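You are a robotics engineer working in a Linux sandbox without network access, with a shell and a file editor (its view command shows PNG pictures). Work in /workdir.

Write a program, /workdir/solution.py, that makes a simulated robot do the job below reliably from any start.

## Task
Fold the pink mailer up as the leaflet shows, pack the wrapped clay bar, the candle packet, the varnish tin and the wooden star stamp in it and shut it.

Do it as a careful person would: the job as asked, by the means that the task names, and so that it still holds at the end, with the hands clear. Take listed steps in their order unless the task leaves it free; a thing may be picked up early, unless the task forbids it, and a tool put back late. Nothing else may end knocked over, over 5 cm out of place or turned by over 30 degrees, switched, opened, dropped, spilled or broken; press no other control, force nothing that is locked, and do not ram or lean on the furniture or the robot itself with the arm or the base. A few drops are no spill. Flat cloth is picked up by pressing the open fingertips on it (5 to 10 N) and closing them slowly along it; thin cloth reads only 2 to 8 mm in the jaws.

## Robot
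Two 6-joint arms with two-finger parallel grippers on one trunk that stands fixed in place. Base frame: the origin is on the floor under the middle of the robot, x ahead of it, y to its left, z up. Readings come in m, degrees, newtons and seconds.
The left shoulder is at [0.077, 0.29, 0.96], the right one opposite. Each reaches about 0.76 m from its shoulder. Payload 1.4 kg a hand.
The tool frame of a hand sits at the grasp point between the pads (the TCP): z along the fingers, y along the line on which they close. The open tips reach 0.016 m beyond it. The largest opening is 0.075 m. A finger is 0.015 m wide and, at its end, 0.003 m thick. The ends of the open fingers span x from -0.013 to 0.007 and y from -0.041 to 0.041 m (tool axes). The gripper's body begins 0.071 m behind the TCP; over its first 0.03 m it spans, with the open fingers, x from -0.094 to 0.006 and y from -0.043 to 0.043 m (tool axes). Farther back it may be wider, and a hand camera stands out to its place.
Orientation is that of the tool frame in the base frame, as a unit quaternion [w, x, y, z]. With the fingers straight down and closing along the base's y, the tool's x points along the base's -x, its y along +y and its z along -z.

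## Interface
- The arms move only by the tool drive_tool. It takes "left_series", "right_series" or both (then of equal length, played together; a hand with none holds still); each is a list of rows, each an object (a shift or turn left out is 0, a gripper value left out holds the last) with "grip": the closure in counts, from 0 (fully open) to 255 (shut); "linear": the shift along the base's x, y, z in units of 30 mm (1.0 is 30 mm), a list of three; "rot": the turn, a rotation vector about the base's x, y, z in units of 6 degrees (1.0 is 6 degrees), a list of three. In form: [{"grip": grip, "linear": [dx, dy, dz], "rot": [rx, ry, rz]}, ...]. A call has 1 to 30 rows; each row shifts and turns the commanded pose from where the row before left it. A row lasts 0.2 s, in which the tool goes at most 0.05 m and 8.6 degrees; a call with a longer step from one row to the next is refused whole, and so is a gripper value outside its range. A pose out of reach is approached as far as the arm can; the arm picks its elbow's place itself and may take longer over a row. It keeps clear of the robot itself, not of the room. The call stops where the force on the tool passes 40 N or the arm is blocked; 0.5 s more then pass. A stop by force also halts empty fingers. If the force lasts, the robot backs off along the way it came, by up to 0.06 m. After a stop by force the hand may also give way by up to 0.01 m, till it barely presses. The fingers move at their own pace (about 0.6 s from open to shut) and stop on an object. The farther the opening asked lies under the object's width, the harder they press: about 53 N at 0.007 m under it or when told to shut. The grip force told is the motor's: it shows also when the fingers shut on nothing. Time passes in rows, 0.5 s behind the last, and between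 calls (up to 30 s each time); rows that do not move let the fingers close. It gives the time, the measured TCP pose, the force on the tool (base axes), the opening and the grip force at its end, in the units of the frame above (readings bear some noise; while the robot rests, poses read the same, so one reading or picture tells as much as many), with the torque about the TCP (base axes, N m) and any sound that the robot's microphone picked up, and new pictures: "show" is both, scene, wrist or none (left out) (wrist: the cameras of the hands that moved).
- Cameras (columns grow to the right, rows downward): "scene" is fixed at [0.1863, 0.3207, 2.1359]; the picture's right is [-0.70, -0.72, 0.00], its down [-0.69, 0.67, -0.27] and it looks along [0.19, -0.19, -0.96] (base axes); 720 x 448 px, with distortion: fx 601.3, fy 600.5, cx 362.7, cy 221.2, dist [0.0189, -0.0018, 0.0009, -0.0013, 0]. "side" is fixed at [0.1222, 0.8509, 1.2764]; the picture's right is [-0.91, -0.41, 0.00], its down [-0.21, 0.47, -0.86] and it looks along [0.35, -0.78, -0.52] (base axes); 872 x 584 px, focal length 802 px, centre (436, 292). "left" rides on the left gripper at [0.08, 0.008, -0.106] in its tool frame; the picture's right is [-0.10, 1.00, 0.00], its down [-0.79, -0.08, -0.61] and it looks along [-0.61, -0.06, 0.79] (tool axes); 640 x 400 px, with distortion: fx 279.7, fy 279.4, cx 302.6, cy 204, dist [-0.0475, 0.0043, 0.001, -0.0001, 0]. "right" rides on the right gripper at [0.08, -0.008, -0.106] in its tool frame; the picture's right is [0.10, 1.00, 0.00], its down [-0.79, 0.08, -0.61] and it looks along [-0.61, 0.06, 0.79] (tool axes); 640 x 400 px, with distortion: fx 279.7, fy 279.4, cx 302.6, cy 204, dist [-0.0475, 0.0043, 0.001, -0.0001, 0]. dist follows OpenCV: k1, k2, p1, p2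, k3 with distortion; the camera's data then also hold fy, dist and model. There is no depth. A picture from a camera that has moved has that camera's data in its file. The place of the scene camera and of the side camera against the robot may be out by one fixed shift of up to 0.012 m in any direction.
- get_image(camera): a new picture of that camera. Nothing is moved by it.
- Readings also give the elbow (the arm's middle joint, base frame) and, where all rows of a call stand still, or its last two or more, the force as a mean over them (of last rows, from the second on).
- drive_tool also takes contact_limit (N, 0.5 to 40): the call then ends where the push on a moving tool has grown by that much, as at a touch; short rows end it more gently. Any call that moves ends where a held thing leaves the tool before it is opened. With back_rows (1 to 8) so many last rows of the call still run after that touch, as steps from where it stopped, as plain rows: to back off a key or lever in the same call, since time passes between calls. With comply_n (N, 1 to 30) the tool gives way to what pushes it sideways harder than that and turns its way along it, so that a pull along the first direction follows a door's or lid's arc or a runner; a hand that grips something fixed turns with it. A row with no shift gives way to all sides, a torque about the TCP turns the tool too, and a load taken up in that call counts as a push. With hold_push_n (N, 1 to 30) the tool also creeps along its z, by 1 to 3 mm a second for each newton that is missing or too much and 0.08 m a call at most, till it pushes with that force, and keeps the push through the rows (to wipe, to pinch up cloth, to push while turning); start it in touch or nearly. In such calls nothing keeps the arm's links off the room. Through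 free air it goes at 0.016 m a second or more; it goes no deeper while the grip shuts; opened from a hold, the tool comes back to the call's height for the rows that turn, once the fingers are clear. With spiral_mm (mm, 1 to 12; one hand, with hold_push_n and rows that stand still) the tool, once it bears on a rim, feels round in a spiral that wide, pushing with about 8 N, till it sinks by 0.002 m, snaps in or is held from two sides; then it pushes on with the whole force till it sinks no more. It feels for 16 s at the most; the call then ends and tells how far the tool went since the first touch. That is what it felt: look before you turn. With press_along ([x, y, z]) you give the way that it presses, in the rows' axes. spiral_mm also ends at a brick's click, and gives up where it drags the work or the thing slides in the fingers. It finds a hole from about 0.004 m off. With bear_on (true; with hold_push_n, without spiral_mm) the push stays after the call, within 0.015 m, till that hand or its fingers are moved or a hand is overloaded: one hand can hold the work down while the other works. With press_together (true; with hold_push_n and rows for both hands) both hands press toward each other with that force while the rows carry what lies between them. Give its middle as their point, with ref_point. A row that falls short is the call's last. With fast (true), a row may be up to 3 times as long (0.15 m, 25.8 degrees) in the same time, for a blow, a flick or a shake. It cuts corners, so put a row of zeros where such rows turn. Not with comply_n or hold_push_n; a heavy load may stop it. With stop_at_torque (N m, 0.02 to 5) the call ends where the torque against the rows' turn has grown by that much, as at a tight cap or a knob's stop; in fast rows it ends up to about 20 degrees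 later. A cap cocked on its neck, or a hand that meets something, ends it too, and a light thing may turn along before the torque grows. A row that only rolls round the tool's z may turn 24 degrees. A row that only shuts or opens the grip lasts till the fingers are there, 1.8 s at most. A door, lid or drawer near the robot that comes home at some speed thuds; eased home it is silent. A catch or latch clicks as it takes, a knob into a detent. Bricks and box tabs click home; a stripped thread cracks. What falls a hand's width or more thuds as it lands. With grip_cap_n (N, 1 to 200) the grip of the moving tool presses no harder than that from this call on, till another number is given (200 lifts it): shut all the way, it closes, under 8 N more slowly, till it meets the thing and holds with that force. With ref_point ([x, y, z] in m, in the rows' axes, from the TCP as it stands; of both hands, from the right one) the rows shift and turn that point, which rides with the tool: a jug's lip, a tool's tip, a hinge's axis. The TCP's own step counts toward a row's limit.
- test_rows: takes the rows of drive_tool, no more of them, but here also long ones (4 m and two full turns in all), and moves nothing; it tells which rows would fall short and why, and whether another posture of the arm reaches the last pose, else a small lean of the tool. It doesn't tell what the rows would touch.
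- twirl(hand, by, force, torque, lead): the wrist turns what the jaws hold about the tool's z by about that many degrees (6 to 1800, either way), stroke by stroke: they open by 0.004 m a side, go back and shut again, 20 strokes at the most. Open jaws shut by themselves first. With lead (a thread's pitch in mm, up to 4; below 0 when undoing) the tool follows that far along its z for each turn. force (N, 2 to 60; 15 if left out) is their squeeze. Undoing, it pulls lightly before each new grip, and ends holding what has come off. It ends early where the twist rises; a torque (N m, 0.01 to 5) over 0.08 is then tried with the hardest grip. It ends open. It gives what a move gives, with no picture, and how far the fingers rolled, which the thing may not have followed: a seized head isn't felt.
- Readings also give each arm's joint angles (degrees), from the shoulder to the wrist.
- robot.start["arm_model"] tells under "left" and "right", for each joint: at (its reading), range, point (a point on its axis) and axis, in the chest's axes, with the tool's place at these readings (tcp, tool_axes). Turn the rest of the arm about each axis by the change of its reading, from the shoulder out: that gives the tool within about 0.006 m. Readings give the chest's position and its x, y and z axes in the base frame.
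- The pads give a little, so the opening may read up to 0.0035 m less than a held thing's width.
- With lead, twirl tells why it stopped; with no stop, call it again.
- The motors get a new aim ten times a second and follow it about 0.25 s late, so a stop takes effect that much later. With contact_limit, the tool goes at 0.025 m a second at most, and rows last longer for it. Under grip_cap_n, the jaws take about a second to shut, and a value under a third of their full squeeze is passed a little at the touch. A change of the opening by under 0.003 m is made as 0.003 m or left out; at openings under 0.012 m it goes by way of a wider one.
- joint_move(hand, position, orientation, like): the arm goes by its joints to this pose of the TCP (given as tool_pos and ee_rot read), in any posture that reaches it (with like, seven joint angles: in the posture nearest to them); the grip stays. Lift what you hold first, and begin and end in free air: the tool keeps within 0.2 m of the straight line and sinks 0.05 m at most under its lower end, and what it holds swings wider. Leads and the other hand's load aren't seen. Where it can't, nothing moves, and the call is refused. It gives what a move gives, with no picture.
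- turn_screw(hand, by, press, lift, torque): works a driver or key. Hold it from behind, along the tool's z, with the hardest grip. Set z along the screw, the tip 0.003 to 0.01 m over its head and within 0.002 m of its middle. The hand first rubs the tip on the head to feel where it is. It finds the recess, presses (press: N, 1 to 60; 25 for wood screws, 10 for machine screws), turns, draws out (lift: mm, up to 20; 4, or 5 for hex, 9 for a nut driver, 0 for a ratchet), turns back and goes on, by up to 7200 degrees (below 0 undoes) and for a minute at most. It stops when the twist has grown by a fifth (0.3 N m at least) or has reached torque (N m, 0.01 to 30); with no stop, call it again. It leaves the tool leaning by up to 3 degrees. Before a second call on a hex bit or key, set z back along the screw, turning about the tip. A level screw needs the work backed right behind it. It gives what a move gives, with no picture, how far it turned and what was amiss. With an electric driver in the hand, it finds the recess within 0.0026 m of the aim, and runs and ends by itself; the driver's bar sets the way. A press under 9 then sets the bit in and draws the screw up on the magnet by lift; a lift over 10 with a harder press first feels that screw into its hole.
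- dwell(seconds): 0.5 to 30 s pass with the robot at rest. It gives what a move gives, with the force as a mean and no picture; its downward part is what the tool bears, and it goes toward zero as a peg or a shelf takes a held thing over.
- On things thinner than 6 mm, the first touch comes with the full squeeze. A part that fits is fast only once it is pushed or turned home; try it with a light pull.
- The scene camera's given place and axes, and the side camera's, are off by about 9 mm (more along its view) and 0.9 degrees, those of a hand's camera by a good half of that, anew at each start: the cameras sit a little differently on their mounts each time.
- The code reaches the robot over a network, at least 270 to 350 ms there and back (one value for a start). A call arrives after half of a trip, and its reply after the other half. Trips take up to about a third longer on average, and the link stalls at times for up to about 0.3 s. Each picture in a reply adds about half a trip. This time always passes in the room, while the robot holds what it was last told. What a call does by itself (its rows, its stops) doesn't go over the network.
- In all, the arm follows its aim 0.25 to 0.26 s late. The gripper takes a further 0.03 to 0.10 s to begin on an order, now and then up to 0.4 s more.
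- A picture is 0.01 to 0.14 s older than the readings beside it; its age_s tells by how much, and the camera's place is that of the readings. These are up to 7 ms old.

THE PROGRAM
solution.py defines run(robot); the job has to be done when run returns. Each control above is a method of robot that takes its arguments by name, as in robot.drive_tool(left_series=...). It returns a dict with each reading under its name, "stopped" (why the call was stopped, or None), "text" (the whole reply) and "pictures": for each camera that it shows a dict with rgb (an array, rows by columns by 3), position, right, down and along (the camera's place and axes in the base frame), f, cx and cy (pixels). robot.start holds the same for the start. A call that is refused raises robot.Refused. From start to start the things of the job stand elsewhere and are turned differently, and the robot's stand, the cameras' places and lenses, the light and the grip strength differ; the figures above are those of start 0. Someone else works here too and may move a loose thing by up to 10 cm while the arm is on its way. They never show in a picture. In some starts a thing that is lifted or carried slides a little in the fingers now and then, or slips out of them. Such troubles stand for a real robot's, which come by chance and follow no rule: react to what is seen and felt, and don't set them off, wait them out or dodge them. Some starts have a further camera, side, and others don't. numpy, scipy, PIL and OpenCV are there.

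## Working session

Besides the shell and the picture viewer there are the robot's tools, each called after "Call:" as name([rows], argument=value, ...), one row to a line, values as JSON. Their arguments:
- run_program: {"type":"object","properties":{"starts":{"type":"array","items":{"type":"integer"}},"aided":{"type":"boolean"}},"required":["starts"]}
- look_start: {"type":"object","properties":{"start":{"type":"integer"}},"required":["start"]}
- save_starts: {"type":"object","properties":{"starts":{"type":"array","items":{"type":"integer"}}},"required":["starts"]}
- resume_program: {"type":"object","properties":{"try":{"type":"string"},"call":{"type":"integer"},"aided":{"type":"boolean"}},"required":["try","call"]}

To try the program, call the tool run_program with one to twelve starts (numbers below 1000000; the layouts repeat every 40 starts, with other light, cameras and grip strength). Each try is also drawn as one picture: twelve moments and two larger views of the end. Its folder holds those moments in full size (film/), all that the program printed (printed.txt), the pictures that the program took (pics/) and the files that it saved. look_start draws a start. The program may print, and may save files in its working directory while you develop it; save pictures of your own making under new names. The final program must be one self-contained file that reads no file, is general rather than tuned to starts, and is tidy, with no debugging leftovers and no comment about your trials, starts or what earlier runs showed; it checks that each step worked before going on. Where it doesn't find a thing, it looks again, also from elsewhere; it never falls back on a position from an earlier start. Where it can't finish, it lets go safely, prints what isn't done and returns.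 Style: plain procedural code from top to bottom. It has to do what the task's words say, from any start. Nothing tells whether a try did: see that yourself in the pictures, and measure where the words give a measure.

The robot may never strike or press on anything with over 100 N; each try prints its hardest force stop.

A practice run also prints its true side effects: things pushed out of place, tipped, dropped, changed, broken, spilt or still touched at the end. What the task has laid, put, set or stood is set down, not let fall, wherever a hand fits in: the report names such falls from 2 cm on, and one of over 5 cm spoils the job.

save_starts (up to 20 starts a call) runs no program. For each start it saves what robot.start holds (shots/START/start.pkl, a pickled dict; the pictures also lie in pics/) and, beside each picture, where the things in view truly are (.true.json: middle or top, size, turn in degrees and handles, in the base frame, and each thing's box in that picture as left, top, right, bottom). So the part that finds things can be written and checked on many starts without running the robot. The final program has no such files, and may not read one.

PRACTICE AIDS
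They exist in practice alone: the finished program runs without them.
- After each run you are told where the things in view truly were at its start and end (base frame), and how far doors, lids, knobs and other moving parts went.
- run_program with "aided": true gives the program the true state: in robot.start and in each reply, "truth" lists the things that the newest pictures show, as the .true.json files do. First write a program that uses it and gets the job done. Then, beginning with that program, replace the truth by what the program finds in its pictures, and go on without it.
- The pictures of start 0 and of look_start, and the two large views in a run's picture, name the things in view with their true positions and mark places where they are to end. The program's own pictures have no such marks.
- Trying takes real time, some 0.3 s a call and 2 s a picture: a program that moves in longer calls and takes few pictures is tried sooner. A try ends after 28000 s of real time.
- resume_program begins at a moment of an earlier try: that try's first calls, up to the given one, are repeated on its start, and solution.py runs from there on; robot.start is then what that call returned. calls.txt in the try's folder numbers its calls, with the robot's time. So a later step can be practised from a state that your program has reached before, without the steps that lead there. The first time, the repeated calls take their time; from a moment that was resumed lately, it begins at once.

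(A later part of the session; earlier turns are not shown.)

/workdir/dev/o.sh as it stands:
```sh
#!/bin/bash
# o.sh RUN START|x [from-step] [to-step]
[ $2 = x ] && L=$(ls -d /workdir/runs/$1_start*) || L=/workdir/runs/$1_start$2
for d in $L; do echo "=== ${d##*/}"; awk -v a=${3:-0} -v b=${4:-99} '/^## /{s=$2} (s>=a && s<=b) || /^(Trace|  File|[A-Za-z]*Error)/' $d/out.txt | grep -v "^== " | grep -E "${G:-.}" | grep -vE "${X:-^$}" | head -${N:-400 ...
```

```bash
cd /workdir && sed -n 1,300p src/d_fold.py
```

```text
# ---------------------------------------------------------------- handling the card

CORNER = np.array([6.0, 0.0, 0.0])      # the corner of the shut fingertips that leads when they are pitched


def work_with(hand):
    """The steps are written for the left hand; for the right one the mailer's frame is mirrored."""
    S["mirror"] = SIDE[hand]
    return hand, other(hand)


def at(x, y, z):
    return placed(S["box"], [S["mirror"] * x, y, z])


def along(x, y, z):
    return about_z(S["box"][2]) @ np.array([S["mirror"] * x, y, z], float)


def facing(heading, pitch=0.0, roll=0.0):
    return attitude(S["box"][2] + 90 + S["mirror"] * (heading - 90), pitch, S["mirror"] * roll)


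def leaning(outward, lean, pitch, away=(1, 0, 0)):
    """Jaws across a crease, the heels pointing away along it, the hand leaning outward from it."""
    lengthwise = np.cross(outward, UP)
    return turn(-lean * lengthwise) @ attitude(bearing(np.sign(lengthwise @ away) * lengthwise), pitch)


def touch(point, axes, push=(0, 0, 0), part=CORNER, width=0.0, **manner):
    """A waypoint that brings a given part of the fingertips to a point."""
    return to(np.asarray(point, float) - axes @ part, axes, width, push, **manner)


def fold(name):
    return S["folds"].get(name, 0.0)


def crease_torque(angle, length):
    """N mm that it takes to bend a fresh crease of this length so far."""
    return length / 186 * min(8 * angle, 70 + 2.2 * angle)


def ray(outward, angle):
    """The direction of a flap that has been raised by an angle, and the way that its end then moves."""
    c, s = np.cos(np.radians(angle)), np.sin(np.radians(angle))
    return c * outward + s * UP, c * UP - s * outward


def pinch(hand, what, way=None):
    drive(hand, way or to(width=0), rest=4)
    rep('pinch ' + what, hand)
    insist(0.9 < opening(hand) < 9, "the jaws have missed the " + what)


def let_go(hand):
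    tip = tip_meant(hand)[0]
    drive(hand, [to(tip, push=-3 * UP), to(tip + 8 * UP), to(tip + 80 * UP)], step=20)


# ---------------------------------------------------------------- bringing the blank to where both hands can work

def short_of_leaflet(box):
    """This pose of the mailer, or one so much nearer that it keeps clear of the leaflet."""
    points = (mailer_points(box, S["folds"]) - placed(S["leaflet"], [0, 0, 0])) @ about_z(S["leaflet"][2])
    room = (0.45 * points[:, 2] - points[:, 0])[np.abs(points[:, 1]) < 225].min(initial=500)
    return box + [min(0, room - 16), 0, 0]


def change_to(goal, start=None):
    start = S["box"] if start is None else start
    return np.r_[goal[:2] - start[:2], wrap(goal[2] - start[2])]


def poses_between(start, change, count):
    return [start] + [short_of_leaflet(start + k * change) for k in np.linspace(0, 1, count)[1:]]


def choose_stations():
    """The long walls are raised with the lid toward the nearer hand, all the rest with the lid away from the robot."""
    S["first"] = "left" if abs(wrap(S["box"][2])) < 90 else "right"
    S["sideways"] = short_of_leaflet(np.array([max(440, S["edge"] + 105), -65.0 * SIDE[S["first"]], 90.0 - 90 * SIDE[S["first"]]]))
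    # Where the leaflet leaves little room, the hands take the blank further out and work more upright.
    S["cramped"] = np.clip((420 - S["sideways"][0]) / 85, 0, 1)
    S["beyond"] = 52 * S["cramped"]
    x, y, angle = S["leaflet"]
    S["station"] = np.array([min(max(425, S["edge"] + 85), x + y * np.tan(np.radians(angle)) - 190), 0.0, -90.0])
    swept = poses_between(S["box"], change_to(S["sideways"]), 9) + poses_between(S["sideways"], change_to(S["station"], S["sideways"]), 9)
    needed = np.any([footprint(box, 25) for box in swept], 0).astype(np.uint8)
    cv2.rectangle(needed, *cells(placed(S["station"], [(-300, -170, 0), (300, 150, 0)])).tolist(), 1, -1)
    S["out of the way"] = cv2.distanceTransform(1 - needed, cv2.DIST_L2, 5) * GRID


PRESS_SPOTS = np.array([(side * x, y, CARD) for side in (1, -1) for x, y in (
    (195, 30), (195, -30), (170, 0), (125, 35), (125, -35), (118, 85), (118, -85), (110, 180), (60, 200), (50, 250),
    (0, 250), (60, 140), (60, -90), (30, -90), (70, 0))])


def at_ease(hand, path):
    """The most upright attitude in which the arm reaches all along a path near the table."""
    way = max(path - S[hand]["point"][0], key=lambda v: np.linalg.norm(v[:2]))
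    return attitude(bearing(way), max(8.0, (np.linalg.norm(way[:2]) - 410) / 4.5))


def pressing_pair(poses):
    """Two spots far apart on the blank that the hands can press on all along its way, as their paths; or None."""
    paths = np.array([placed(box, PRESS_SPOTS) for box in poses]).swapaxes(0, 1)
    usable = {}
    for hand in HANDS:
        around = (cKDTree(S["fixtures"]), np.zeros((1, 4)))
        usable[hand] = [path for path in paths if path[:, 0].min() > S["edge"] + 25 and at_ease(hand, path)[2, 2] < -0.72
                        and all(is_free(hand, touch(point + 2 * UP, at_ease(hand, path)), around) for point in path[::3])]
    pair = max(product(*usable.values()), key=lambda ab: (ab[0] - ab[1])[:, 1].min(), default=None)
    return pair if pair and (pair[0] - pair[1])[:, 1].min() > 110 else None


def slide_blank(goal):
    """Press on the blank with both hands and carry it toward a pose, by one stroke."""
    change = change_to(goal)
    change /= np.ceil(max(abs(change[2]) / 65, 0.01))
    for share in ([1, 1, 1], [0.5, 0.5, 0.5], [0.5, 0.5, 0], [0.25, 0.25, 0.25]):
        poses = poses_between(S["box"], change * share, 7)
        pair = pressing_pair(poses)
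        if pair:
            break
    insist(pair, "the hands cannot both reach the blank")
    ways = {}
    for hand, path in zip(HANDS, pair):
        axes = at_ease(hand, path)
        drag = [2.6 * unit(b - a + 1e-6) - 7 * UP for a, b in zip(path, path[1:])]
        ways[hand] = ([touch(path[0] + 60 * UP, axes, free=True), touch(path[0] + 8 * UP, axes), touch(path[0], axes, -UP, step=2.5),
                       touch(path[0], axes, -7 * UP), touch(path[0], axes, drag[0])]
                      + [touch(p, axes, f) for p, f in zip(path[1:], drag)]
                      + [touch(path[-1], axes, -4 * UP), touch(path[-1] + 6 * UP, axes), touch(path[-1] + 70 * UP, axes)])
    if clearances(S["left"], joints_for(S["left"], ways["left"][0]["tip"], ways["left"][0]["axes"])[0], 0, surroundings("left"))[1] < 20:
        stand_aside("right")
    move(**ways, step=14)
    S["box"] = S["box"] + 0.85 * (poses[-1] - S["box"])


# ---------------------------------------------------------------- the front and back walls

def hold_down(hand, spot, axes):
    drive(hand, [touch(spot + 80 * UP, axes, free=True), touch(spot + 8 * UP, axes), touch(spot, axes, -UP, step=2.5),
                 touch(spot, axes, -18 * UP)], step=20)


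def scoop(hand, edge, outward, width=50.0):
    """Get a finger under the cut edge of a long flat flap; gives the means to place that finger, or None.

    One corner of the pad lifts the edge by friction. The finger then rocks about that corner till its
    other corner hangs below the card, leans back and slips in."""
    lengthwise = np.cross(outward, UP)
    side = np.sign(lengthwise[0])

    def finger(point, pitch, lean, push=(0, 0, 0), skew=0.0, **manner):
        axes = turn(-lean * lengthwise) @ attitude(bearing(side * lengthwise) - side * skew, pitch)
        return touch(point, axes, push, np.array([-7.0, side * width / 2, 0.0]), width, **manner)
    start, press = edge + 8 * outward, -4 * outward
    drive(hand, [finger(start + 40 * UP, -2, 10, skew=16, free=True), finger(start + 8 * UP, -2, 10, skew=16),
                 finger(start, -2, 10, -UP, 16, step=2), finger(edge - outward, -2, 10, press - UP, 16, step=1.5),
                 finger(edge - outward, -2, 10, press - 7 * UP, 16)])
    edge = edge + (np.clip(astray(hand) @ outward, -5, 5) - 1) * outward
    rep('seat', hand)
    top = edge + 24 * UP - 1.5 * outward
    drive(hand, [finger(edge + UP, -2, 10, press, 16, step=0.7), finger(top, -2, 7, press, 16, step=5),
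                 finger(top, 32, 7, press, 16), finger(top + UP, 32, 22, press)], swing=4)
    rep('top', hand, pic='scene')
    if astray(hand) @ outward < -10:
        drive(hand, finger(top + 25 * outward + 20 * UP, 32, 22))
        return None
    drive(hand, [finger(top + 2 * UP, 32, 45, press / 2), finger(top - 12 * outward + 12 * UP, 32, 50, press / 4, step=5)], swing=5)
    return finger


def astride(hinge, outward, angle, reach, pitch, width, **manner):
    """A waypoint for the jaws on either side of a flap that stands at an angle."""
    return to(hinge + reach * ray(outward, angle)[0], leaning(outward, 90 - angle, pitch), width, **manner)


def by_lid(wall, lid, torque=0.0, press=0.0, width=0.0, depth=66.0, **manner):
    """A waypoint for the jaws on tuck and lid, which then bend the back wall like a rod.

    wall and lid are their angles to the table, torque is what the wall's crease takes."""
    out = along(0, 1, 0)
    (radial, onward), rod = ray(out, wall), (162 - depth) * ray(out, lid)[0]
    own = np.sign(lid - wall) * crease_torque(abs(lid - wall), 164)
    force = (torque - own) / 59 * onward - press * radial
    return to(at(S["beyond"], 56.5, 1.5) + 59 * radial + rod, leaning(out, 90 - lid, 28), width,
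              np.r_[force, np.cross(force, rod) + own * np.cross(out, UP)], **manner)


def front_pitch():
    return 35 - 5 * S["cramped"]


def by_front(hand, angle, torque=0.0, press=0.0, width=0.0, lift=0.0, aside=False, **manner):
    """A waypoint for the jaws on the front wall: to bend it, or aside toward the hand's own end of it to hold the box.

    There the hand is steeper while its camera has to clear a loose side flap."""
    out, hinge = along(0, -1, 0), placed(S["box"], [-SIDE[hand] * (50 if aside else S["beyond"]), -56.5, 1.5 + lift])
    pitch = front_pitch() if not aside else 19 if fold(hand + " wall") < 70 else 36
    return to(hinge + 14 * ray(out, angle)[0], leaning(out, 90 - angle, pitch, hinge - S[hand]["point"][0]), width,
              np.r_[-press * UP, torque * np.cross(out, UP)], **manner)


def take_lid(hand):
    """Get the jaws round the end of the lid, off the table or where it already stands up."""
    out, wall, lid = along(0, 1, 0), fold("back"), fold("back") + fold("lid")
    if 59 * ray(out, wall)[0][2] + 162 * ray(out, lid)[0][2] > 28:
        end = by_lid(wall, lid, depth=0)["tip"]
        drive(hand, [astride(end, out, max(lid, 36), 50, 28, 70, free=True), astride(end, out, max(lid, 36), -25, 28, 70)], step=15)
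        wall, lid = max(wall, 28), max(lid, 42)
    else:
        middle = 1.4 * S["beyond"] - 30
        finger = next(filter(None, (scoop(hand, at(middle + x, 277.4, -0.5), out) for x in (0, 12, -12))), None)
        insist(finger, "the finger does not get under the lid")
        drive(hand, [finger(at(middle, 56.5, 1.5) + 200 * ray(out, a)[0], 32, 52, 0.7 * ray(out, a)[1]) for a in (15, 25)], step=15)
        wall, lid = 28, 42
    drive(hand, [by_lid(wall, lid, 60, width=50, depth=30), by_lid(wall, lid, 60, width=50)], step=15)
    pinch(hand, "lid", by_lid(wall + 2, lid, 120))


def raise_front(hand, helper):
    """With its back wall set, the blank tilts on the lid; the helper takes the front wall and bends it well past square."""
    back, out = at(S["beyond"], 56.5, 1.5), along(0, 1, 0)
    drive(helper, astride(back, -out, 24, 215, front_pitch(), 60, free=True))
    drive(hand, by_lid(22, 22, -30, 1), swing=5, rest=1)
    rep('tilt', hand, pic='scene')
    drive(helper, astride(back, -out, 24, 127, front_pitch(), 60), step=20)
    pinch(helper, "front wall")
    move(**{hand: [by_lid(30, 23), by_lid(37, 22, 0, 1), by_lid(39, 19, 0, 1)],
            helper: [by_front(helper, 45, 120, lift=28), by_front(helper, 60, 190, lift=5), by_front(helper, 70, 220, 4, step=3)]}, step=15)


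def raise_long_walls():
    """The creases spring back, so each wall is bent far beyond square."""
    hand, helper = work_with(S["first"])
    if fold("front") < 25:
        hold_down(helper, at(20, -25, CARD), facing(0, 15, 25))
        take_lid(hand)
        drive(hand, [by_lid(a, a - 5, crease_torque(a, 186), 3) for a in (50, 75, 100)], swing=5, rest=1)
        rep('back', hand, helper, pic='scene')
        drive(hand, [by_lid(75, 75, 150, 3), by_lid(55, 55, 0, 1)], swing=5)
        let_go(helper)
        S["folds"].update(back=55.0, lid=0.0)
        raise_front(hand, helper)
    else:
        hold_by_front(helper, fold("front"), False)
        take_lid(hand)
        drive(hand, by_lid(39, 19, 0, 1), swing=5)
    drive(helper, [by_front(helper, a, crease_torque(a, 186) + 35 * max(0, a - 132), np.interp(a, [110, 143], [7, 11]))
                   for a in (110, 135, 143)], swing=5, rest=2)
    rep('front', hand, helper, pic='scene')
    drive(helper, [by_front(helper, 110, 150, 7), by_front(helper, 80, 0, 8)], swing=5)
    drive(hand, [by_lid(*stage) for stage in ((65, 55, 120, 3), (90, 68, 240, 6), (112, 76, 300, 8), (130, 80, 330, 9), (146, 82, 720, 10))],
          step=10, swing=5, rest=2)
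    rep('back', hand, helper, pic='scene')
    drive(hand, [by_lid(138, 84, 330, 5), by_lid(125, 84, 200, 4), by_lid(105, 86, 100, 3), by_lid(88, 88, 0, 1)], step=10, swing=5)
    move(**{hand: to(width=40), helper: to(width=40)}, rest=2)
    move(**{hand: by_lid(86, 76, width=40, depth=-25), helper: by_front(helper, 80, width=40, lift=80)})
    S["holder"] = None
    S["folds"].update(front=78.0, back=70.0, lid=-26.0, tuck=0.0)
    stand_aside(hand)
    inspect(helper, "back", "lid", "front")
    insist(min(fold("front"), fold("back")) > 60, "the front and back walls do not stand")
    S["folds"].update(back=67.0, lid=-27.0)


# ---------------------------------------------------------------- holding and shifting the box

def take_hold(hand):
    """Note how the box lies in a hand that has gripped it."""
    tip, axes = tip_now(hand)
    S["hold"] = (hand, axes.T @ (placed(S["box"], [0, 0, 0]) - tip), axes.T @ about_z(S["box"][2])[:, 0])


def follow_hold():
    hand, middle, right = S["hold"]
    tip, axes = tip_now(hand)
    S["box"] = np.r_[(tip + axes @ middle)[:2], bearing(axes @ right)]


def square_to(hand, outward, middle):
    """A panel lies flat between the jaws: correct the box's turn, and its place so that the panel's middle fits."""
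    tip, axes = tip_now(hand)
    normal = axes[:, 1] * np.sign(axes[:, 1] @ outward)
    level = unit(normal * [1, 1, 0])
    shift = normal @ (tip - middle) / (normal @ level)
    S["box"] = S["box"] + np.r_[shift * level[:2], wrap(bearing(level) - bearing(outward))]


def release(lean=0.0):
    """Take the holding hand off the front wall; it leans away by so much as it rises."""
    hand, S["holder"] = S["holder"], None
    if hand:
        tip, axes = tip_meant(hand)
        drive(hand, to(tip), rest=1)
```

```bash
cd /workdir && sed -n 300,544p src/d_fold.py
```

```text
        drive(hand, to(tip), rest=1)
        drive(hand, to(width=38), rest=2)
        drive(hand, [to(tip + 14 * UP, turn(lean * about_z(S["box"][2])[:, 0]) @ axes), to(tip + 100 * UP)])


def hold_by_front(hand, angle, aside=True):
    if S["holder"] != hand:
        release()
        if not is_free(hand, by_front(hand, angle, width=56, lift=10, aside=aside), surroundings(hand), -50):
            stand_aside(other(hand))
        drive(hand, by_front(hand, angle - 4, width=56, lift=110, aside=aside, free=True))
        check_unmoved()
        drive(hand, by_front(hand, angle - 2, width=56, lift=10, aside=aside))
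        pinch(hand, "front wall", by_front(hand, angle, lift=10, aside=aside))
        square_to(hand, along(0, -1, 0), at(0, -56.5, 1.5))
        S["holder"] = hand
    drive(hand, by_front(hand, angle, 0, 12, lift=10, aside=aside), rest=1)
    take_hold(hand)
    S["folds"]["front"] = angle


def shift_box(goal, holder):
    """Slide the box to a pose by the hand that holds it."""
    change, push = change_to(goal), S[holder]["push"]
    if np.abs(change / [8, 8, 3]).max() > 1:
        drive(holder, to(), rest=1)
        take_hold(holder)
        tip, axes = tip_meant(holder)
        held = (tip - at(0, 0, 0)) @ about_z(S["box"][2])
        drive(holder, [to(placed(box, held), about_z(box[2] - S["box"][2]) @ axes) for box in poses_between(S["box"], change, 7)[1:]],
              step=15, swing=5, rest=2)
        follow_hold()
        drive(holder, to(push=push), rest=1)


def hold_at_station(holder, angle):
    """Take the box by its front wall and bring it to its station; a quarter turn takes one hand after the other."""
    change = change_to(S["station"])
    if abs(change[2]) > 55:
        nearer = "left" if change[2] > 0 else "right"
        hold_by_front(nearer, angle)
        shift_box(S["box"] + change * (0.55 + 0.2 * S["cramped"]), nearer)
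        release()
    if abs(change[2]) > 20:
        stand_aside(other(holder))
    hold_by_front(holder, angle)
    shift_box(S["station"], holder)


# ---------------------------------------------------------------- the ears and side walls

def fold_ear(hand, end):
    """Push the left ear of the front (-1) or back (1) wall round, till it springs back to square."""
    out = along(-1, 0, 0)

    def tip(angle, force=0.0, off=6.0, reach=37.0):
        upward, inward = ray(along(0, end, 0), np.interp(angle, [70, 150], [64, 54]) if end > 0 else 80)
        hinge = at(-90, 56.5 * end, 1.5) + 25 * upward
        c, s = np.cos(np.radians(angle)), np.sin(np.radians(angle))
        radial, onward = c * out + s * inward, c * inward - s * out
        axes = leaning(out, np.interp(angle, [0, 150], [38, 28]), np.interp(angle, [0, 150], [20 - 16 * S["cramped"] * (end < 0), 18 + 18 * end]))
        return to(hinge + reach * radial - off * onward, axes, 0, force * onward)
    start = tip(0, off=36, reach=42)
    drive(hand, [to(start["tip"] + 50 * out + 90 * UP, start["axes"], 0, free=True), to(start["tip"] + 30 * out + 15 * UP), start])
    drive(hand, [tip(a, crease_torque(a, 55) / 38) for a in (0, 20, 40, 60, 80, 100, 120, 135, 148, 158)], step=8, rest=1)
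    rep('ear', hand, pic='scene')
    drive(hand, [tip(130, 1.3), tip(112, 0.7), tip(90), tip(80, off=18)], step=12)
    drive(hand, to(tip_meant(hand)[0] + 90 * UP + 30 * out))


def nudge_back_wall(hand):
    """Push the back wall upright again, near its left corner."""
    axes = leaning(along(-1, 0, 0), 66, 22)
    drive(hand, [to(at(-190, 96, 100), axes, 0, free=True), to(at(-130, 96, 45)), to(at(-76, 96, 28)),
                 to(at(-76, 65, 30), push=along(0, -4, 0), step=6)], rest=1)
    rep('nudge', hand, pic='scene')
    drive(hand, [to(at(-76, 90, 30), step=5), to(at(-130, 96, 45)), to(at(-190, 96, 100))])


def beside(way, height, push=(0, 0), **manner):
    """A waypoint for the shut fingers, so far outside the foot of the left wall and so high."""
    out = along(-1, 0, 0)
    return to(at(-93.3 - way, 0, height), leaning(out, np.interp(way, [105, 150], [60, 48]), 20), 0, push[1] * UP - push[0] * out, **manner)


def raise_side(hand, holder):
    """The holder tilts the box, so that a finger gets under the left flap and can push it upright."""
    crease, pivot = np.cross(along(-1, 0, 0), UP), at(93.3, 0, 0)
    (grip, level), push, tilt = tip_meant(holder), S[holder]["push"], turn(9 * crease)
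    drive(hand, beside(170, 70, free=True))
    move(**{hand: beside(160, 16), holder: to(pivot + tilt @ (grip - pivot), tilt @ level, push=-2 * UP)}, step=15, swing=3, rest=1)
    drive(hand, beside(105, 18), step=12)
    move(**{hand: [beside(92, 50), beside(84, 58, (0.5, 1))], holder: [to(grip, level, push=-2 * UP), to(grip, push=push)]}, step=8)
    drive(hand, [beside(62, 76, (1, 1)), beside(35, 88, (1.5, 0.5)), beside(0, 92, (2, 0))], step=12, rest=1)
    rep('raised', hand, holder, pic='scene')
    drive(hand, [beside(45, 80), beside(90, 55), beside(135, 60), beside(150, 165)], step=20)
    follow_hold()


def fold_ears(side):
    """Turn in both ears of a side, and give its flap a first bend so that it clears them later."""
    hand, holder = work_with(side)
    ears, wall = [side + " front ear", side + " back ear"], side + " wall"
    hold_at_station(holder, 80)
    inspect(hand)
    for end, ear in zip((-1, 1), ears):
        if fold(ear) < 60:
            fold_ear(hand, end)
            S["folds"].update({ear: 90.0, "back": 54.0} if end > 0 else {ear: 90.0})
    if side == S["first"]:
        nudge_back_wall(hand)
        S["folds"]["back"] = 67.0
    if fold(wall) < 25:
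        raise_side(hand, holder)
        S["folds"][wall] = 42.0
    inspect(hand, wall, *ears)
    insist(min(map(fold, ears)) > 60 and fold(wall) > 25, "the " + side + " ears and flap have not stayed")


def grip_lightly(hand, force):
    """Ease or close the grip to one in which the card can slide."""
    for again in range(3):
        drive(hand, to(width=0), rest=10, grip_cap_n=force - 0.5 * again)
        rep(f'light g{squeeze(hand)}', hand)
        if squeeze(hand) < force + 8:
            return
    raise Setback("the " + hand + " grip does not ease")


def clamp_ears(hand):
    """Take both ears of a side in one light pinch and draw them down to the floor.

    The back ear goes along, and with it the back wall comes upright; the pads slide on the front ear."""
    axes = leaning(along(-1, 0, 0), 0, 46)
    drive(hand, [to(at(-90, 16, 155), axes, 36, free=True), to(at(-90, 16, 40), step=20)], rest=1)
    drive(hand, to(at(-90, 16, 32), width=20), step=5, rest=2, grip_cap_n=200)
    drive(hand, to(at(-90, 16, 25.5) - astray(hand) * [0.5, 0.5, 1]), step=3, rest=2)
    grip_lightly(hand, 10)
    insist(1.5 < opening(hand) < 7, "the jaws have missed the ears")
    for push in (5, 8, 12, 16, 20):
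        drive(hand, to(at(-90, 7, 4), push=-push * UP, step=3), rest=1)
        if tip_now(hand)[0][2] < TABLE + 10.5 - 0.17 * push:
            drive(hand, to(push=-push * UP), rest=3, grip_cap_n=200)
            drive(hand, to(push=-14 * UP), rest=1)
            rep(f'firm {push} g{squeeze(hand)}', hand, pic='scene')
            return
    raise Setback("the ears do not come level")


def astride_side(outer, inner, push=(0, 0), **manner):
    """A waypoint for both fingertips, each given by its way inward from the left wall's foot and its height."""
    out, span, middle = along(-1, 0, 0), np.subtract(inner, outer), np.add(inner, outer) / 2
    return to(at(middle[0] - 93.3, 0, middle[1]), leaning(out, bearing(span), 20), np.linalg.norm(span),
              push[1] * UP - push[0] * out, **manner)


def roll_over(hand):
    """Raise the left wall and roll its inner half over the ears."""
    drive(hand, [beside(150, 165, free=True), beside(150, 25), beside(85, 25)], step=20)
    for stage in ([((-90, 22), (-70, 65), (0.5, 1))],
                  [((-60, 20), (-32, 80), (1, 0.5)), ((-28, 28), (4, 94), (1.5, 0))],
                  [((-12, 30), (26, 94), (2, -1)), ((-2, 32), (42, 87), (2, -2))],
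                  [((-2, 40), (47, 76), (1.5, -3)), ((-2, 44), (47, 63), (1, -3))],
                  [((-2, 44), (47, 52), (0, -3)), ((-2, 38), (45, 38), (0, -3))]):
        drive(hand, [astride_side(*jaws) for jaws in stage], step=5, swing=4, rest=2)
    rep('over', hand, pic='scene')


def squeeze_home(hand):
    """Squeeze the inner wall home, and draw its tabs down into their slots with a light grip; tells whether they clicked."""
    drive(hand, astride_side((-2, 25), (39, 25), (0, -1.5)), step=5)
    S["heard"] = []
    for down in (3, 6, 9):
        drive(hand, [astride_side((-2, z), (way, z), (0, -down)) for way, z in ((31, 21), (22, 18))], step=5, rest=2)
        rep('roll', hand, pic='scene')
        drive(hand, astride_side((3, 18), (3.01, 18), (0, -down)), rest=4)
        rep('shut', hand, pic='scene')
        if opening(hand) < 11:
            break
    insist(5 < opening(hand) < 11, "the inner wall does not come home")
    grip_lightly(hand, 8)
    for z, force, grip in ((15, 6, 8), (13, 10, 8), (11, 15, 11), (9, 20, 14), (7, 24, 17)):
        drive(hand, astride_side((3, z), (3.01, z), (0, -force)), step=2, rest=2, grip_cap_n=grip)
        rep(f'slide g{squeeze(hand)}', hand, pic='scene')
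        if S["heard"] or tip_now(hand)[0][2] < TABLE + 6:
            break
    drive(hand, astride_side((3, 14), (3.01, 14)))
    drive(hand, astride_side((-10, 14), (17, 14)), rest=1, grip_cap_n=200)
    drive(hand, astride_side((-10, 95), (17, 95)))
    return bool(S["heard"])


def seat_side(hand, free):
    drive(hand, [to(at(-89, 0, 90), facing(0, 0, 28), 0, free=free), to(at(-89, 0, 70)), to(at(-89, 0, 63), step=2),
                 to(at(-89, 0, 61), push=-20 * UP)], rest=2)
    rep('seat', hand, pic='scene')
    let_go(hand)


def lock_side(side):
    """Roll a side wall home. It closes only over ears that lie level, so the other hand sees to that from the far side."""
    hand, holder = side, other(side)
    parts = side_parts(side)
    locked = dict.fromkeys([*parts, side + " front ear", side + " back ear", "front", "back"], 90.0)
    if fold(parts[0]) > 75 and fold(parts[2]) > 60:
        work_with(hand)
        S["folds"].update(locked)
        return seat_side(hand, True)
    if fold(holder + " inner") > 60:
        work_with(holder)
        drive(holder, to(at(-90, 0, 95), leaning(along(-1, 0, 0), 0, 20), 36, free=True))
        check_unmoved()
        drive(holder, to(at(-90, 0, 35)))
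        drive(holder, to(width=0), rest=3)
        insist(5 < opening(holder) < 12, "the jaws have missed the side wall")
        square_to(holder, along(-1, 0, 0), at(-90, 0, 1.5))
        drive(holder, to(push=-12 * UP), rest=1)
    else:
        hold_at_station(hand, 88)
        inspect(holder)
        work_with(holder)
        if fold("back") < 58:
            nudge_back_wall(holder)
        clamp_ears(holder)
        release()
        S["folds"].update(front=88.0, back=86.0)
    inspect(hand)
    work_with(hand)
    S["folds"].update({part: fold(part) for part in parts})
    roll_over(hand)
    clicked = squeeze_home(hand)
    S["folds"].update(locked)
    if not clicked:
        inspect(hand, *parts)
        insist(fold(parts[0]) > 75, "the " + side + " wall's tabs have not gone home")
    seat_side(hand, not clicked)
    stand_aside(hand)
    tip = tip_meant(holder)[0]
    drive(holder, to(tip), rest=1)
    drive(holder, to(width=30), rest=2)
    drive(holder, to(tip + 145 * UP))
    stand_aside(holder)
    inspect(hand, *parts)
    insist(min(map(fold, parts)) > 60, "the " + side + " wall has sprung open")
    S["folds"].update(locked)
```

```bash
cd /workdir && cat src/e_lid.py src/f_run.py
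```

```text
# ---------------------------------------------------------------- the lid

UPRIGHT = 5.0       # the lid's lean while its wings are folded


def lid_lean():
    return fold("back") + fold("lid") - 90


def on_lid(lid, x, way, ahead=0.0):
    """A point so far along the lid from its hinge, and so far ahead of its inner face."""
    radial, onward = ray(along(0, 1, 0), 90 + lid)
    return at(x, 57.5, 60.5) + way * radial + ahead * onward


def by_tuck(lid, tuck, torque=0.0, own=0.0, press=0.0, width=0.0, x=-40.0, reach=20.0, **manner):
    """A waypoint for the jaws on the tuck flap; torque and own are what the lid's crease and its own take."""
    back = along(0, 1, 0)
    radial, onward = ray(back, 90 + lid)
    rod, force = reach * ray(back, 90 + lid + tuck)[0], (torque - own) / 109.5 * onward - press * radial
    return to(on_lid(lid, x, 109.5) + rod, leaning(back, -lid - tuck, 55, along(1, 0, 0)), width,
              np.r_[force, np.cross(force, rod) + own * np.cross(back, UP)], **manner)


def bend_tuck(hand):
    """Pinch the tuck flap on the lid that leans back, bend it well past square and raise the lid with it."""
    lid, tuck = lid_lean(), fold("tuck")
    if tuck < 35:
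        drive(hand, [to(on_lid(lid, -190, 150), by_tuck(lid, 52)["axes"], OPEN, free=True),
                     to(on_lid(lid, -110, 135)), to(on_lid(lid, -40, 130))], step=15)
    else:
        drive(hand, [by_tuck(lid, tuck, width=40, x=-190, reach=32, free=True), by_tuck(lid, tuck, width=40, reach=32)], step=15)
    pinch(hand, "tuck flap", by_tuck(lid - 2, 54, -100, 150) if tuck < 35 else to(width=0))
    if tuck < 60:
        drive(hand, [by_tuck(-40, 90, -110, 210, 6), by_tuck(-42, 123, -140, 290, 6)], step=12, swing=5, rest=1)
        rep('tuck', hand, other(hand), pic='scene')
        drive(hand, by_tuck(-18, 82, 50, 50, 5, reach=28), step=12, swing=5)
    drive(hand, by_tuck(UPRIGHT, 68, 170, 0, 5, reach=34), step=12, swing=5, rest=1)
    rep('lid', hand, other(hand), pic='scene')
    S["folds"].update(lid=90 + UPRIGHT - fold("back"), tuck=68.0)


def leave_tuck(hand):
    tip = tip_now(hand)[0]
    drive(hand, to(), rest=1)
    drive(hand, to(width=30), rest=2)
    drive(hand, [to(tip + along(-70, 0, 0)), to(tip + along(-150, 15, 15), by_tuck(UPRIGHT, 20)["axes"])])


def by_wing(beyond, ahead, width=70.0, push=(0, 0), **manner):
    """A waypoint for the leading finger's pad, so far beyond the wing's crease and so far ahead of the lid."""
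    out, back, lid = along(-1, 0, 0), along(0, 1, 0), lid_lean()
    return to(on_lid(lid, -82 - beyond, 55, ahead - width / 2), leaning(back, -lid, 64, -out), width,
              push[0] * out + push[1] * ray(back, 90 + lid)[1], **manner)


def fold_wing(hand):
    """Push the left wing round with one finger and squeeze it against the lid, which the hand then holds."""
    drive(hand, [by_wing(100, -22, 20, free=True), by_wing(35, -22, 20)])
    more = np.zeros(3)
    for angle, width in ((8, 32), (30, 50), (52, 64), (75, 70), (98, 68), (118, 58), (135, 36)):
        c, s = np.cos(np.radians(angle)), np.sin(np.radians(angle))
        more = strive(hand, by_wing(35 * c + 2 * s, 35 * s - 3 * c - 1, width, crease_torque(angle, 90) / 35 * np.array([-s, c])), more)
        rep('wing', hand)
    drive(hand, by_wing(-21, 3, 0), rest=3)
    rep('crimp', hand, other(hand), pic='scene')
    insist(3 < opening(hand) < 10, "the " + hand + " wing has slipped off the finger")
    drive(hand, to(push=np.r_[-6 * UP, 150 * np.cross(along(0, 1, 0), UP)]), rest=1)
    S["folds"][hand + " wing"] = 100.0


def leave_wing(hand):
    drive(hand, to())
    drive(hand, [by_wing(-21, 20, 36), by_wing(-6, 36, 56), by_wing(25, 36, 56), by_wing(100, 30, 56)], step=12)


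def fold_lid_flaps():
    """The tuck flap comes first, as the folded wings would stop it; one hand always holds the lid for the other."""
    hand, helper = work_with("right")
    hold_at_station(helper, 89)
    inspect(hand, "lid", "tuck")
    bend_tuck(hand)
    follow_hold()
    release(15)
    inspect(helper, "lid")
    work_with(helper)
    fold_wing(helper)
    work_with(hand)
    leave_tuck(hand)
    square_to(helper, along(0, 1, 0), on_lid(lid_lean(), 0, 55, 1.5))
    take_hold(helper)
    rep('left tuck', hand, helper, pic='scene')
    fold_wing(hand)
    leave_wing(hand)
    work_with(helper)
    follow_hold()
    shift_box(S["station"] + [-5, 0, 17], helper)
    rep('shifted', hand, helper, pic='scene')
    leave_wing(helper)
    S["folds"]["lid"] = -4.0
    stand_aside(helper)
    inspect(hand, "lid", "tuck", "left wing", "right wing")
    insist(fold("tuck") > 50 and min(fold("left wing"), fold("right wing")) > 75, "the lid's flaps have not stayed folded")


def prop(hand):
    """Stand one fingertip on the table behind the box, with the other against its back wall."""
    axes = leaning(along(0, 1, 0), 21, 45, along(1, 0, 0))
    part, foot = CORNER + [0, np.sign(axes[:, 1] @ along(0, 1, 0)) * 35, 0], at(0, 124, 0)
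    drive(hand, [touch(foot + along(-130, 10, 70), axes, part=part, width=66, free=True),
                 touch(foot + along(0, 20, 10), axes, part=part, width=66), touch(foot + 6 * UP, axes, part=part, width=66, step=5),
                 touch(foot, axes, -UP, part, 66, step=2.5), touch(foot, axes, -15 * UP, part, 66)], rest=1)
    rep('prop', hand, pic='scene')


def over_corner(lid, tuck, lean, spare=0.0, load=(0, 0)):
    """A waypoint with one fingertip on the tuck flap and the other on the lid, or so far off it."""
    back = along(0, 1, 0)
    onward, (flap, inward) = ray(back, 90 + lid)[1], ray(back, 90 + lid + tuck)
    corner = on_lid(lid, 0, 109.5)
    axes = leaning(back, lean, 36, along(1, 0, 0))
    across = axes[:, 1] * np.sign(axes[:, 1] @ back)
    front = corner + np.interp(lid, [0, 34], [23, 31]) * flap - 2 * inward
    width = min(OPEN, (front - corner + 2 * onward) @ onward / -(across @ onward) + spare)
    return touch(front + across * width / 2, axes, load[0] * onward + load[1] * inward, width=width)


def guide_tuck_in(hand):
    """Bring the lid down with the tuck flap held back, till its end is inside the front wall; then press on the lid alone."""
    lid = min(lid_lean(), 40)
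    start, more = over_corner(lid, fold("tuck"), np.interp(lid, [-12, -3, 34], [-22, -15, -2]), 24), np.zeros(3)
    drive(hand, [to(start["tip"] + 40 * UP, start["axes"], start["width"], free=True), dict(start, step=8)])
    for stage in ((8, 76, -7, 20, (0, 1.5)), (20, 84, -4, 14, (0, 2)), (34, 92, -2, 8, (0, 3)), (42, 102, -7, 2, (0.5, 4)),
                  (48, 112, -12, 0, (1.5, 5)), (55, 113, -18, 0, (2.5, 5.5)), (62, 113, -25, 0, (3.5, 5.5)), (68, 113, -30, 0, (4, 5.5)),
                  *[(71, 113, -33, 0, (4, 5.5))] * 3):
        if stage[0] > lid:
            more = strive(hand, over_corner(*stage), more) * (stage[0] > 30)
            rep(f'close {stage[:2]} {more}', hand, pic='scene')
        if stage[0] > 70 and astray(hand)[2] < 3:
            break
    tip, axes = tip_now(hand)
    rear = np.sign(axes[:, 1] @ along(0, 1, 0)) * np.array([0, 0.5, 0])
    spot, width = tip + axes @ (CORNER + opening(hand) * rear), opening(hand)
    way = np.linalg.norm((spot - on_lid(0, 0, 0)) @ np.c_[along(0, 1, 0), UP])

    def pressing(lid, lean, wider, force):
        return touch(spot + on_lid(lid, 0, way) - on_lid(71, 0, way), leaning(along(0, 1, 0), lean, 36, along(1, 0, 0)),
                     -force * UP, CORNER + (width + wider) * rear, width + wider)
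    for stage in ((71, -33, 0, 5.5), (71, -27, 4, 5.5), (72, -20, 9, 5.5), (75, -12, 14, 6), (82, -4, 20, 8), (90, 0, 24, 12)):
        drive(hand, pressing(*stage), step=4, swing=4, rest=1)
        rep(f'press {stage}', hand, pic='scene')
    let_go(hand)
    rep('pressed', hand, pic='scene')


def press_lid(hand):
    axes = leaning(along(0, 1, 0), 0, 25, along(1, 0, 0))
    drive(hand, [touch(on_lid(90, 0, 96, -60), axes), touch(on_lid(90, 0, 96, -22), axes),
                 touch(on_lid(90, 0, 96, -2), axes, -4 * UP, step=3), touch(on_lid(90, 0, 96, 0), axes, -14 * UP)], rest=2)
    rep('home', hand, pic='scene')
    let_go(hand)


def shut_lid():
    if fold("lid") < 60:
        work_with("left")
        prop("left")
        work_with("right")
        guide_tuck_in("right")
        press_lid("right")
        let_go("left")
    else:
        work_with("right")
        drive("right", touch(on_lid(90, 0, 96, -80), leaning(along(0, 1, 0), 0, 25, along(1, 0, 0)), free=True))
        press_lid("right")
    S["folds"].update({"lid": 90.0, "tuck": 92.0})
    stand_aside("left")
    inspect("right", "lid", stances=LOW_VIEWS)
    insist(lid_lean() > 82, "the lid has not stayed shut")


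# ---------------------------------------------------------------- the job

def get_ready():
    for hand in HANDS:
        anchor(hand)
    stand_aside(*HANDS)
    find_blank()
    views = survey()
    insist(any(find_leaflet(view, S["box"]) for view in views), "the leaflet is not in sight")
    for name in ITEMS:
        look_for(name, views)
    find_table(views, S["box"])
    choose_stations()


def in_the_way(name):
    return S["out of the way"][tuple(cells(S["items"][name])[::-1])] < 36 or not any(grips(name, S["items"][name], True))


def clear_away(name):
    look_for(name)
    if in_the_way(name):
        park(name)


def lay_blank():
    stand_aside(*HANDS)
    inspect(other(S["first"]))
    for _ in range(7):
        if np.abs(change_to(S["sideways"]) / [12, 25, 6]).max() < 1:
            stand_aside(*HANDS)
            survey()
            return
        slide_blank(S["sideways"])
        inspect(other(S["first"]))
    raise Setback("the blank does not slide into place")


def pack(name):
    look_for(name)
    if not is_packed(name):
        if not any(grips(name, S["items"][name], True)):
            park(name)
        hand = next(grips(name, S["items"][name], True))[0]
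        stand_aside(other(hand))
        inspect(hand)
        put_in(name)
        stand_aside(hand)
        look_for(name)
        note('packed', name)
        insist(is_packed(name), "the " + name + " does not lie clear of the walls")


def check_contents():
    for name in ITEMS:
        pack(name)


def persist(creases, step, *arguments):
    """Do a step; after a setback let go, look at the mailer and the creases that the step bends, and try anew."""
    for tries_left in (3, 2, 1, 0):
        try:
            if tries_left < 3:
                stand_aside(*HANDS)
                for hand in HANDS:
                    anchor(hand)
                if S["scene"]:
                    inspect("left", *creases)
                    stand_aside("left")
            return step(*arguments)
        except Setback as trouble:
            print("Setback:", trouble)
            note('setback', trouble)
            back_off()
            if not tries_left:
                raise


def steps():
    """What each step is for, the creases that it bends, and the step itself."""
    yield "find the mailer and the things", [], get_ready
    for name in ITEMS:
        yield "move the " + name + " out of the way", [], clear_away, name
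    yield "lay the blank in reach", [], lay_blank
    yield "raise the front and back walls", ["back", "lid", "front"], raise_long_walls
    sides = other(S.get("first", "left")), S.get("first", "left")
    for side in sides:
        yield "fold the " + side + " ears in", ["back", side + " wall", side + " front ear", side + " back ear"], fold_ears, side
    for side, walls in zip(sides, (["back", "front"], [])):
        yield "roll and lock the " + side + " wall", walls + side_parts(side), lock_side, side
    for name in ITEMS:
        yield "pack the " + name, [], pack, name
    yield "see that all four things are in", [], check_contents
    yield "fold the lid's flaps", ["lid", "tuck", "left wing", "right wing"], fold_lid_flaps
    yield "shut the lid", ["lid", "tuck"], shut_lid


def run(robot):
    set_up_arms(robot)
    to_do, outcome = steps(), "The mailer is folded, packed and shut."
    for what, *step in to_do:
        try:
            persist(*step)
        except Setback:
            outcome = "Not done: " + "; ".join([what] + [later[0] for later in to_do])
    for hand in HANDS:
        with suppress(Setback):
            stand_aside(hand)
    print(outcome)
```

```bash
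cd /workdir && for s in 67 74 78 57 58; do G="light|firm|shut|slide|Setback|^## " W=190 N=30 dev/o.sh 089 $s 9 10; done
```

```text
=== 089_start67
## 9 lock_side right
[306] light g26.3 |l [-90 14 24] e[1 -3 -3] F[0 3 -4] w2.2 | 
[307] light g26.7 |l [-90 14 24] e[0 -2 -3] F[0 3 -4] w2.2 | 
[308] light g26.3 |l [-90 14 24] e[1 -2 -3] F[0 3 -4] w2.2 | 
Setback: the left grip does not ease
 at lock_side:1955>clamp_ears:1869>grip_lightly:1858
[338] light g25.9 |l [-89 17 27] e[1 1 -1] F[0 1 -2] w2.2 | 
[339] light g26.5 |l [-90 16 26] e[1 0 -1] F[0 1 -1] w2.2 | 
[340] light g26.3 |l [-89 16 27] e[2 0 -1] F[0 1 -2] w2.2 | 
Setback: the left grip does not ease
 at lock_side:1955>clamp_ears:1869>grip_lightly:1858
[370] light g26.3 |l [-90 14 23] e[0 -3 -4] F[0 3 -3] w1.1 | 
[371] light g26.5 |l [-90 15 23] e[0 -3 -4] F[0 2 -3] w1.1 | 
[372] light g26.7 |l [-90 15 22] e[0 -3 -4] F[0 2 -3] w1.1 | 
Setback: the left grip does not ease
 at lock_side:1955>clamp_ears:1869>grip_lightly:1858
[407] light g25.6 |l [-90 15 24] e[1 -2 -3] F[0 2 -3] w1.1 | 
[408] light g26.2 |l [-90 15 24] e[1 -2 -3] F[0 2 -3] w1.1 | 
[409] light g26.5 |l [-90 15 24] e[1 -1 -3] F[0 2 -3] w1.1 | 
Setback: the left grip does not ease
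 at lock_side:1955>clamp_ears:1869>grip_lightly:1858
Not done: roll and lock the right wall; roll and lock the left wall; pack the clay bar; pack the candle packet; pack the varnish tin; pack the star stamp; see that all four things are in; fo
=== 089_start74
## 9 lock_side left
[320] light g14.4 |r [90 15 26] e[-1 0 -1] F[0 0 0] w2.5 | 
[324] firm 5 g55.5 |r [89 4 5] e[-1 -2 1] F[0 2 -15] w2.2 | dM[0 0 0] F=88 LFE=93 LBE=84 LO=41 RFE=91 RBE=91 RO=42
Setback: a move was cut short: out of reach
[364] light g29.8 |r [90 16 25] e[-1 0 -1] F[0 2 -3] w2.2 | 
[365] light g29.9 |r [90 16 26] e[-2 0 0] F[0 2 -3] w2.2 | 
[366] light g29.3 |r [90 16 25] e[-1 0 -1] F[0 2 -3] w2.2 | 
Setback: the right grip does not ease
 at lock_side:1955>clamp_ears:1869>grip_lightly:1858
[396] light g13.4 |r [90 15 24] e[-1 -1 -2] F[0 0 0] w2.5 | 
[400] firm 5 g54.6 |r [89 4 6] e[-2 -3 2] F[0 2 -15] w2.2 | dM[1 0 0] F=89 LFE=92 LBE=83 LO=39 RFE=90 RBE=90 RO=35
Setback: a move was cut short: out of reach
Setback: a move was cut short: out of reach
=== 089_start78
## 9 lock_side left
[330] light g12.0 |r [90 16 26] e[0 1 0] F[-1 1 -1] w2.7 | 
[335] firm 8 g58.0 |r [90 6 5] e[0 -1 2] F[0 1 -16] w2.3 | dM[1 0 0] F=88 LFE=93 LBE=80 LO=41 RFE=90 RBE=90 RO=40
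[355] shut |l [-88 4 18] e[2 4 0] F[0 0 -4] w8.4 | dM[-3 -1 0] LFE=90 LBE=90 LO=90 LT=68 LI=112 RFE=92 RBE=92 RO=40
[356] light g9.7 |l [-88 4 18] e[2 5 0] F[0 0 0] w9.1 | 
[358] slide g9.7 |l [-89 4 18] e[1 4 3] F[0 1 -13] w9.1 | dM[-3 -1 0] LFE=90 LBE=90 LO=90 LT=69 LI=111 RFE=92 RBE=92 RO=40
[360] slide g11.0 |l [-89 4 17] e[1 4 4] F[0 1 -17] w9.1 | dM[-3 -1 0] LFE=90 LBE=90 LO=90 LT=70 LI=110 RFE=92 RBE=92 RO=40
[362] slide g11.5 |l [-89 4 11] e[1 4 0] F[0 0 -20] w9.1 | dM[-3 -1 0] LFE=90 LBE=90 LO=90 LT=72 LI=108 RFE=92 RBE=92 RO=40
[364] slide g9.6 |l [-90 4 5] e[1 4 -4] F[0 0 -22] w9.1 | dM[-3 -1 0] LFE=90 LBE=90 LO=90 LT=73 LI=108 RFE=92 RBE=92 RO=40
Setback: the left wall's tabs have not gone home
[401] light g34.0 |r [89 16 25] e[-1 0 -1] F[0 1 -2] w2.3 | 
[402] light g34.4 |r [89 16 25] e[-1 1 0] F[0 1 -2] w2.3 | 
[403] light g34.1 |r [89 16 25] e[-1 1 0] F[0 1 -2] w2.3 | 
Setback: the right grip does not ease
 at lock_side:1955>clamp_ears:1869>grip_lightly:1858
[434] light g50.4 |r [89 16 25] e[-1 -1 -2] F[-1 4 -5] w0.8 | 
[435] light g50.9 |r [89 16 25] e[-1 -1 -2] F[-1 3 -4] w0.8 | 
[436] light g50.4 |r [89 16 25] e[-1 -1 -2] F[-1 3 -4] w0.8 | 
Setback: the right grip does not ease
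 at lock_side:1955>clamp_ears:1869>grip_lightly:1858
[468] light g24.1 |r [89 16 26] e[-1 -1 -1] F[-1 4 -5] w0.4 | 
[469] light g24.3 |r [89 16 26] e[-1 -1 -1] F[-1 4 -5] w0.4 | 
[470] light g25.2 |r [89 16 26] e[-1 -1 -1] F[-1 3 -5] w0.4 | 
Setback: the right grip does not ease
 at lock_side:1955>clamp_ears:1869>grip_lightly:1858
Not done: roll and lock the left wall; roll and lock the right wall; pack the clay bar; pack the candle packet; pack the varnish tin; pack the star stamp; see that all four things are in; fo
=== 089_start57
## 9 lock_side right
[339] light g13.2 |l [-89 16 24] e[2 1 -3] F[0 1 -2] w2.5 | 
[343] firm 5 g53.9 |l [-87 5 3] e[3 -2 -1] F[-1 0 -13] w2.2 | dM[-2 -1 1] F=89 LFE=90 LBE=90 LO=41 RFE=90 RBE=81 RO=39
[363] shut |r [89 2 22] e[-1 3 4] F[0 0 -3] w8.7 | dM[1 -1 0] LFE=90 LBE=90 LO=39 RFE=90 RBE=90 RO=90 RT=76 RI=104
[364] light g8.9 |r [89 3 22] e[-1 3 4] F[0 0 0] w9.2 | 
[366] slide g8.9 |r [89 1 20] e[-2 1 5] F[0 2 -12] w9.2 | dM[1 -1 0] LFE=90 LBE=90 LO=39 RFE=90 RBE=90 RO=90 RT=79 RI=101
[368] slide g10.5 |r [89 1 18] e[-2 1 5] F[0 1 -15] w9.5 | dM[1 -1 0] LFE=90 LBE=90 LO=39 RFE=90 RBE=90 RO=90 RT=80 RI=100
## 10 lock_side left
[407] shut |l [-87 4 21] e[3 4 3] F[1 1 -5] w8.7 | dM[-3 0 0] LFE=90 LBE=90 LO=90 LT=70 LI=110 RFE=90 RBE=90 RO=90 RT=90 RI=90
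[408] light g33.8 |l [-87 5 22] e[4 5 4] F[1 1 -2] w8.7 | 
[409] light g33.6 |l [-87 5 22] e[4 5 4] F[1 0 -2] w8.7 | 
[410] light g33.8 |l [-87 4 22] e[4 5 4] F[1 0 -1] w8.7 | 
Setback: the left grip does not ease
 at lock_side:1962>squeeze_home:1912>grip_lightly:1858
=== 089_start58
## 9 lock_side left
[316] light g12.5 |r [91 17 25] e[0 1 0] F[-1 3 -3] w2.6 | 
[320] firm 5 g60.5 |r [91 5 4] e[1 -1 0] F[0 0 -13] w2.2 | dM[-1 0 -1] F=88 LFE=93 LBE=81 LO=36 RFE=91 RBE=91 RO=43
[340] shut |l [-88 1 22] e[2 1 4] F[0 1 -4] w8.6 | dM[-1 0 0] LFE=90 LBE=90 LO=90 LT=70 LI=110 RFE=92 RBE=91 RO=43
[341] light g42.6 |l [-88 1 23] e[2 2 5] F[0 1 -1] w8.6 | 
[342] light g42.6 |l [-88 2 23] e[2 2 5] F[0 0 -1] w8.6 | 
[343] light g43.3 |l [-88 1 23] e[3 2 5] F[0 0 -1] w8.6 | 
Setback: the left grip does not ease
 at lock_side:1962>squeeze_home:1912>grip_lightly:1858
## 10 lock_side right
[385] shut |r [89 2 19] e[-2 2 1] F[0 0 -3] w8.4 | dM[2 -1 -1] LFE=90 LBE=90 LO=90 LT=69 LI=111 RFE=90 RBE=90 RO=90 RT=74 RI=107
[386] light g10.3 |r [89 2 20] e[-2 2 2] F[0 0 1] w9.2 | 
[388] slide g10.0 |r [89 1 18] e[-2 1 3] F[0 2 -12] w9.2 | dM[2 -1 -1] LFE=90 LBE=90 LO=90 LT=69 LI=111 RFE=90 RBE=90 RO=90 RT=74 RI=106
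[390] slide g11.2 |r [89 1 16] e[-2 1 3] F[0 2 -16] w9.4 | dM[2 -1 -1] LFE=90 LBE=90 LO=90 LT=69 LI=111 RFE=90 RBE=90 RO=90 RT=80 RI=100
```

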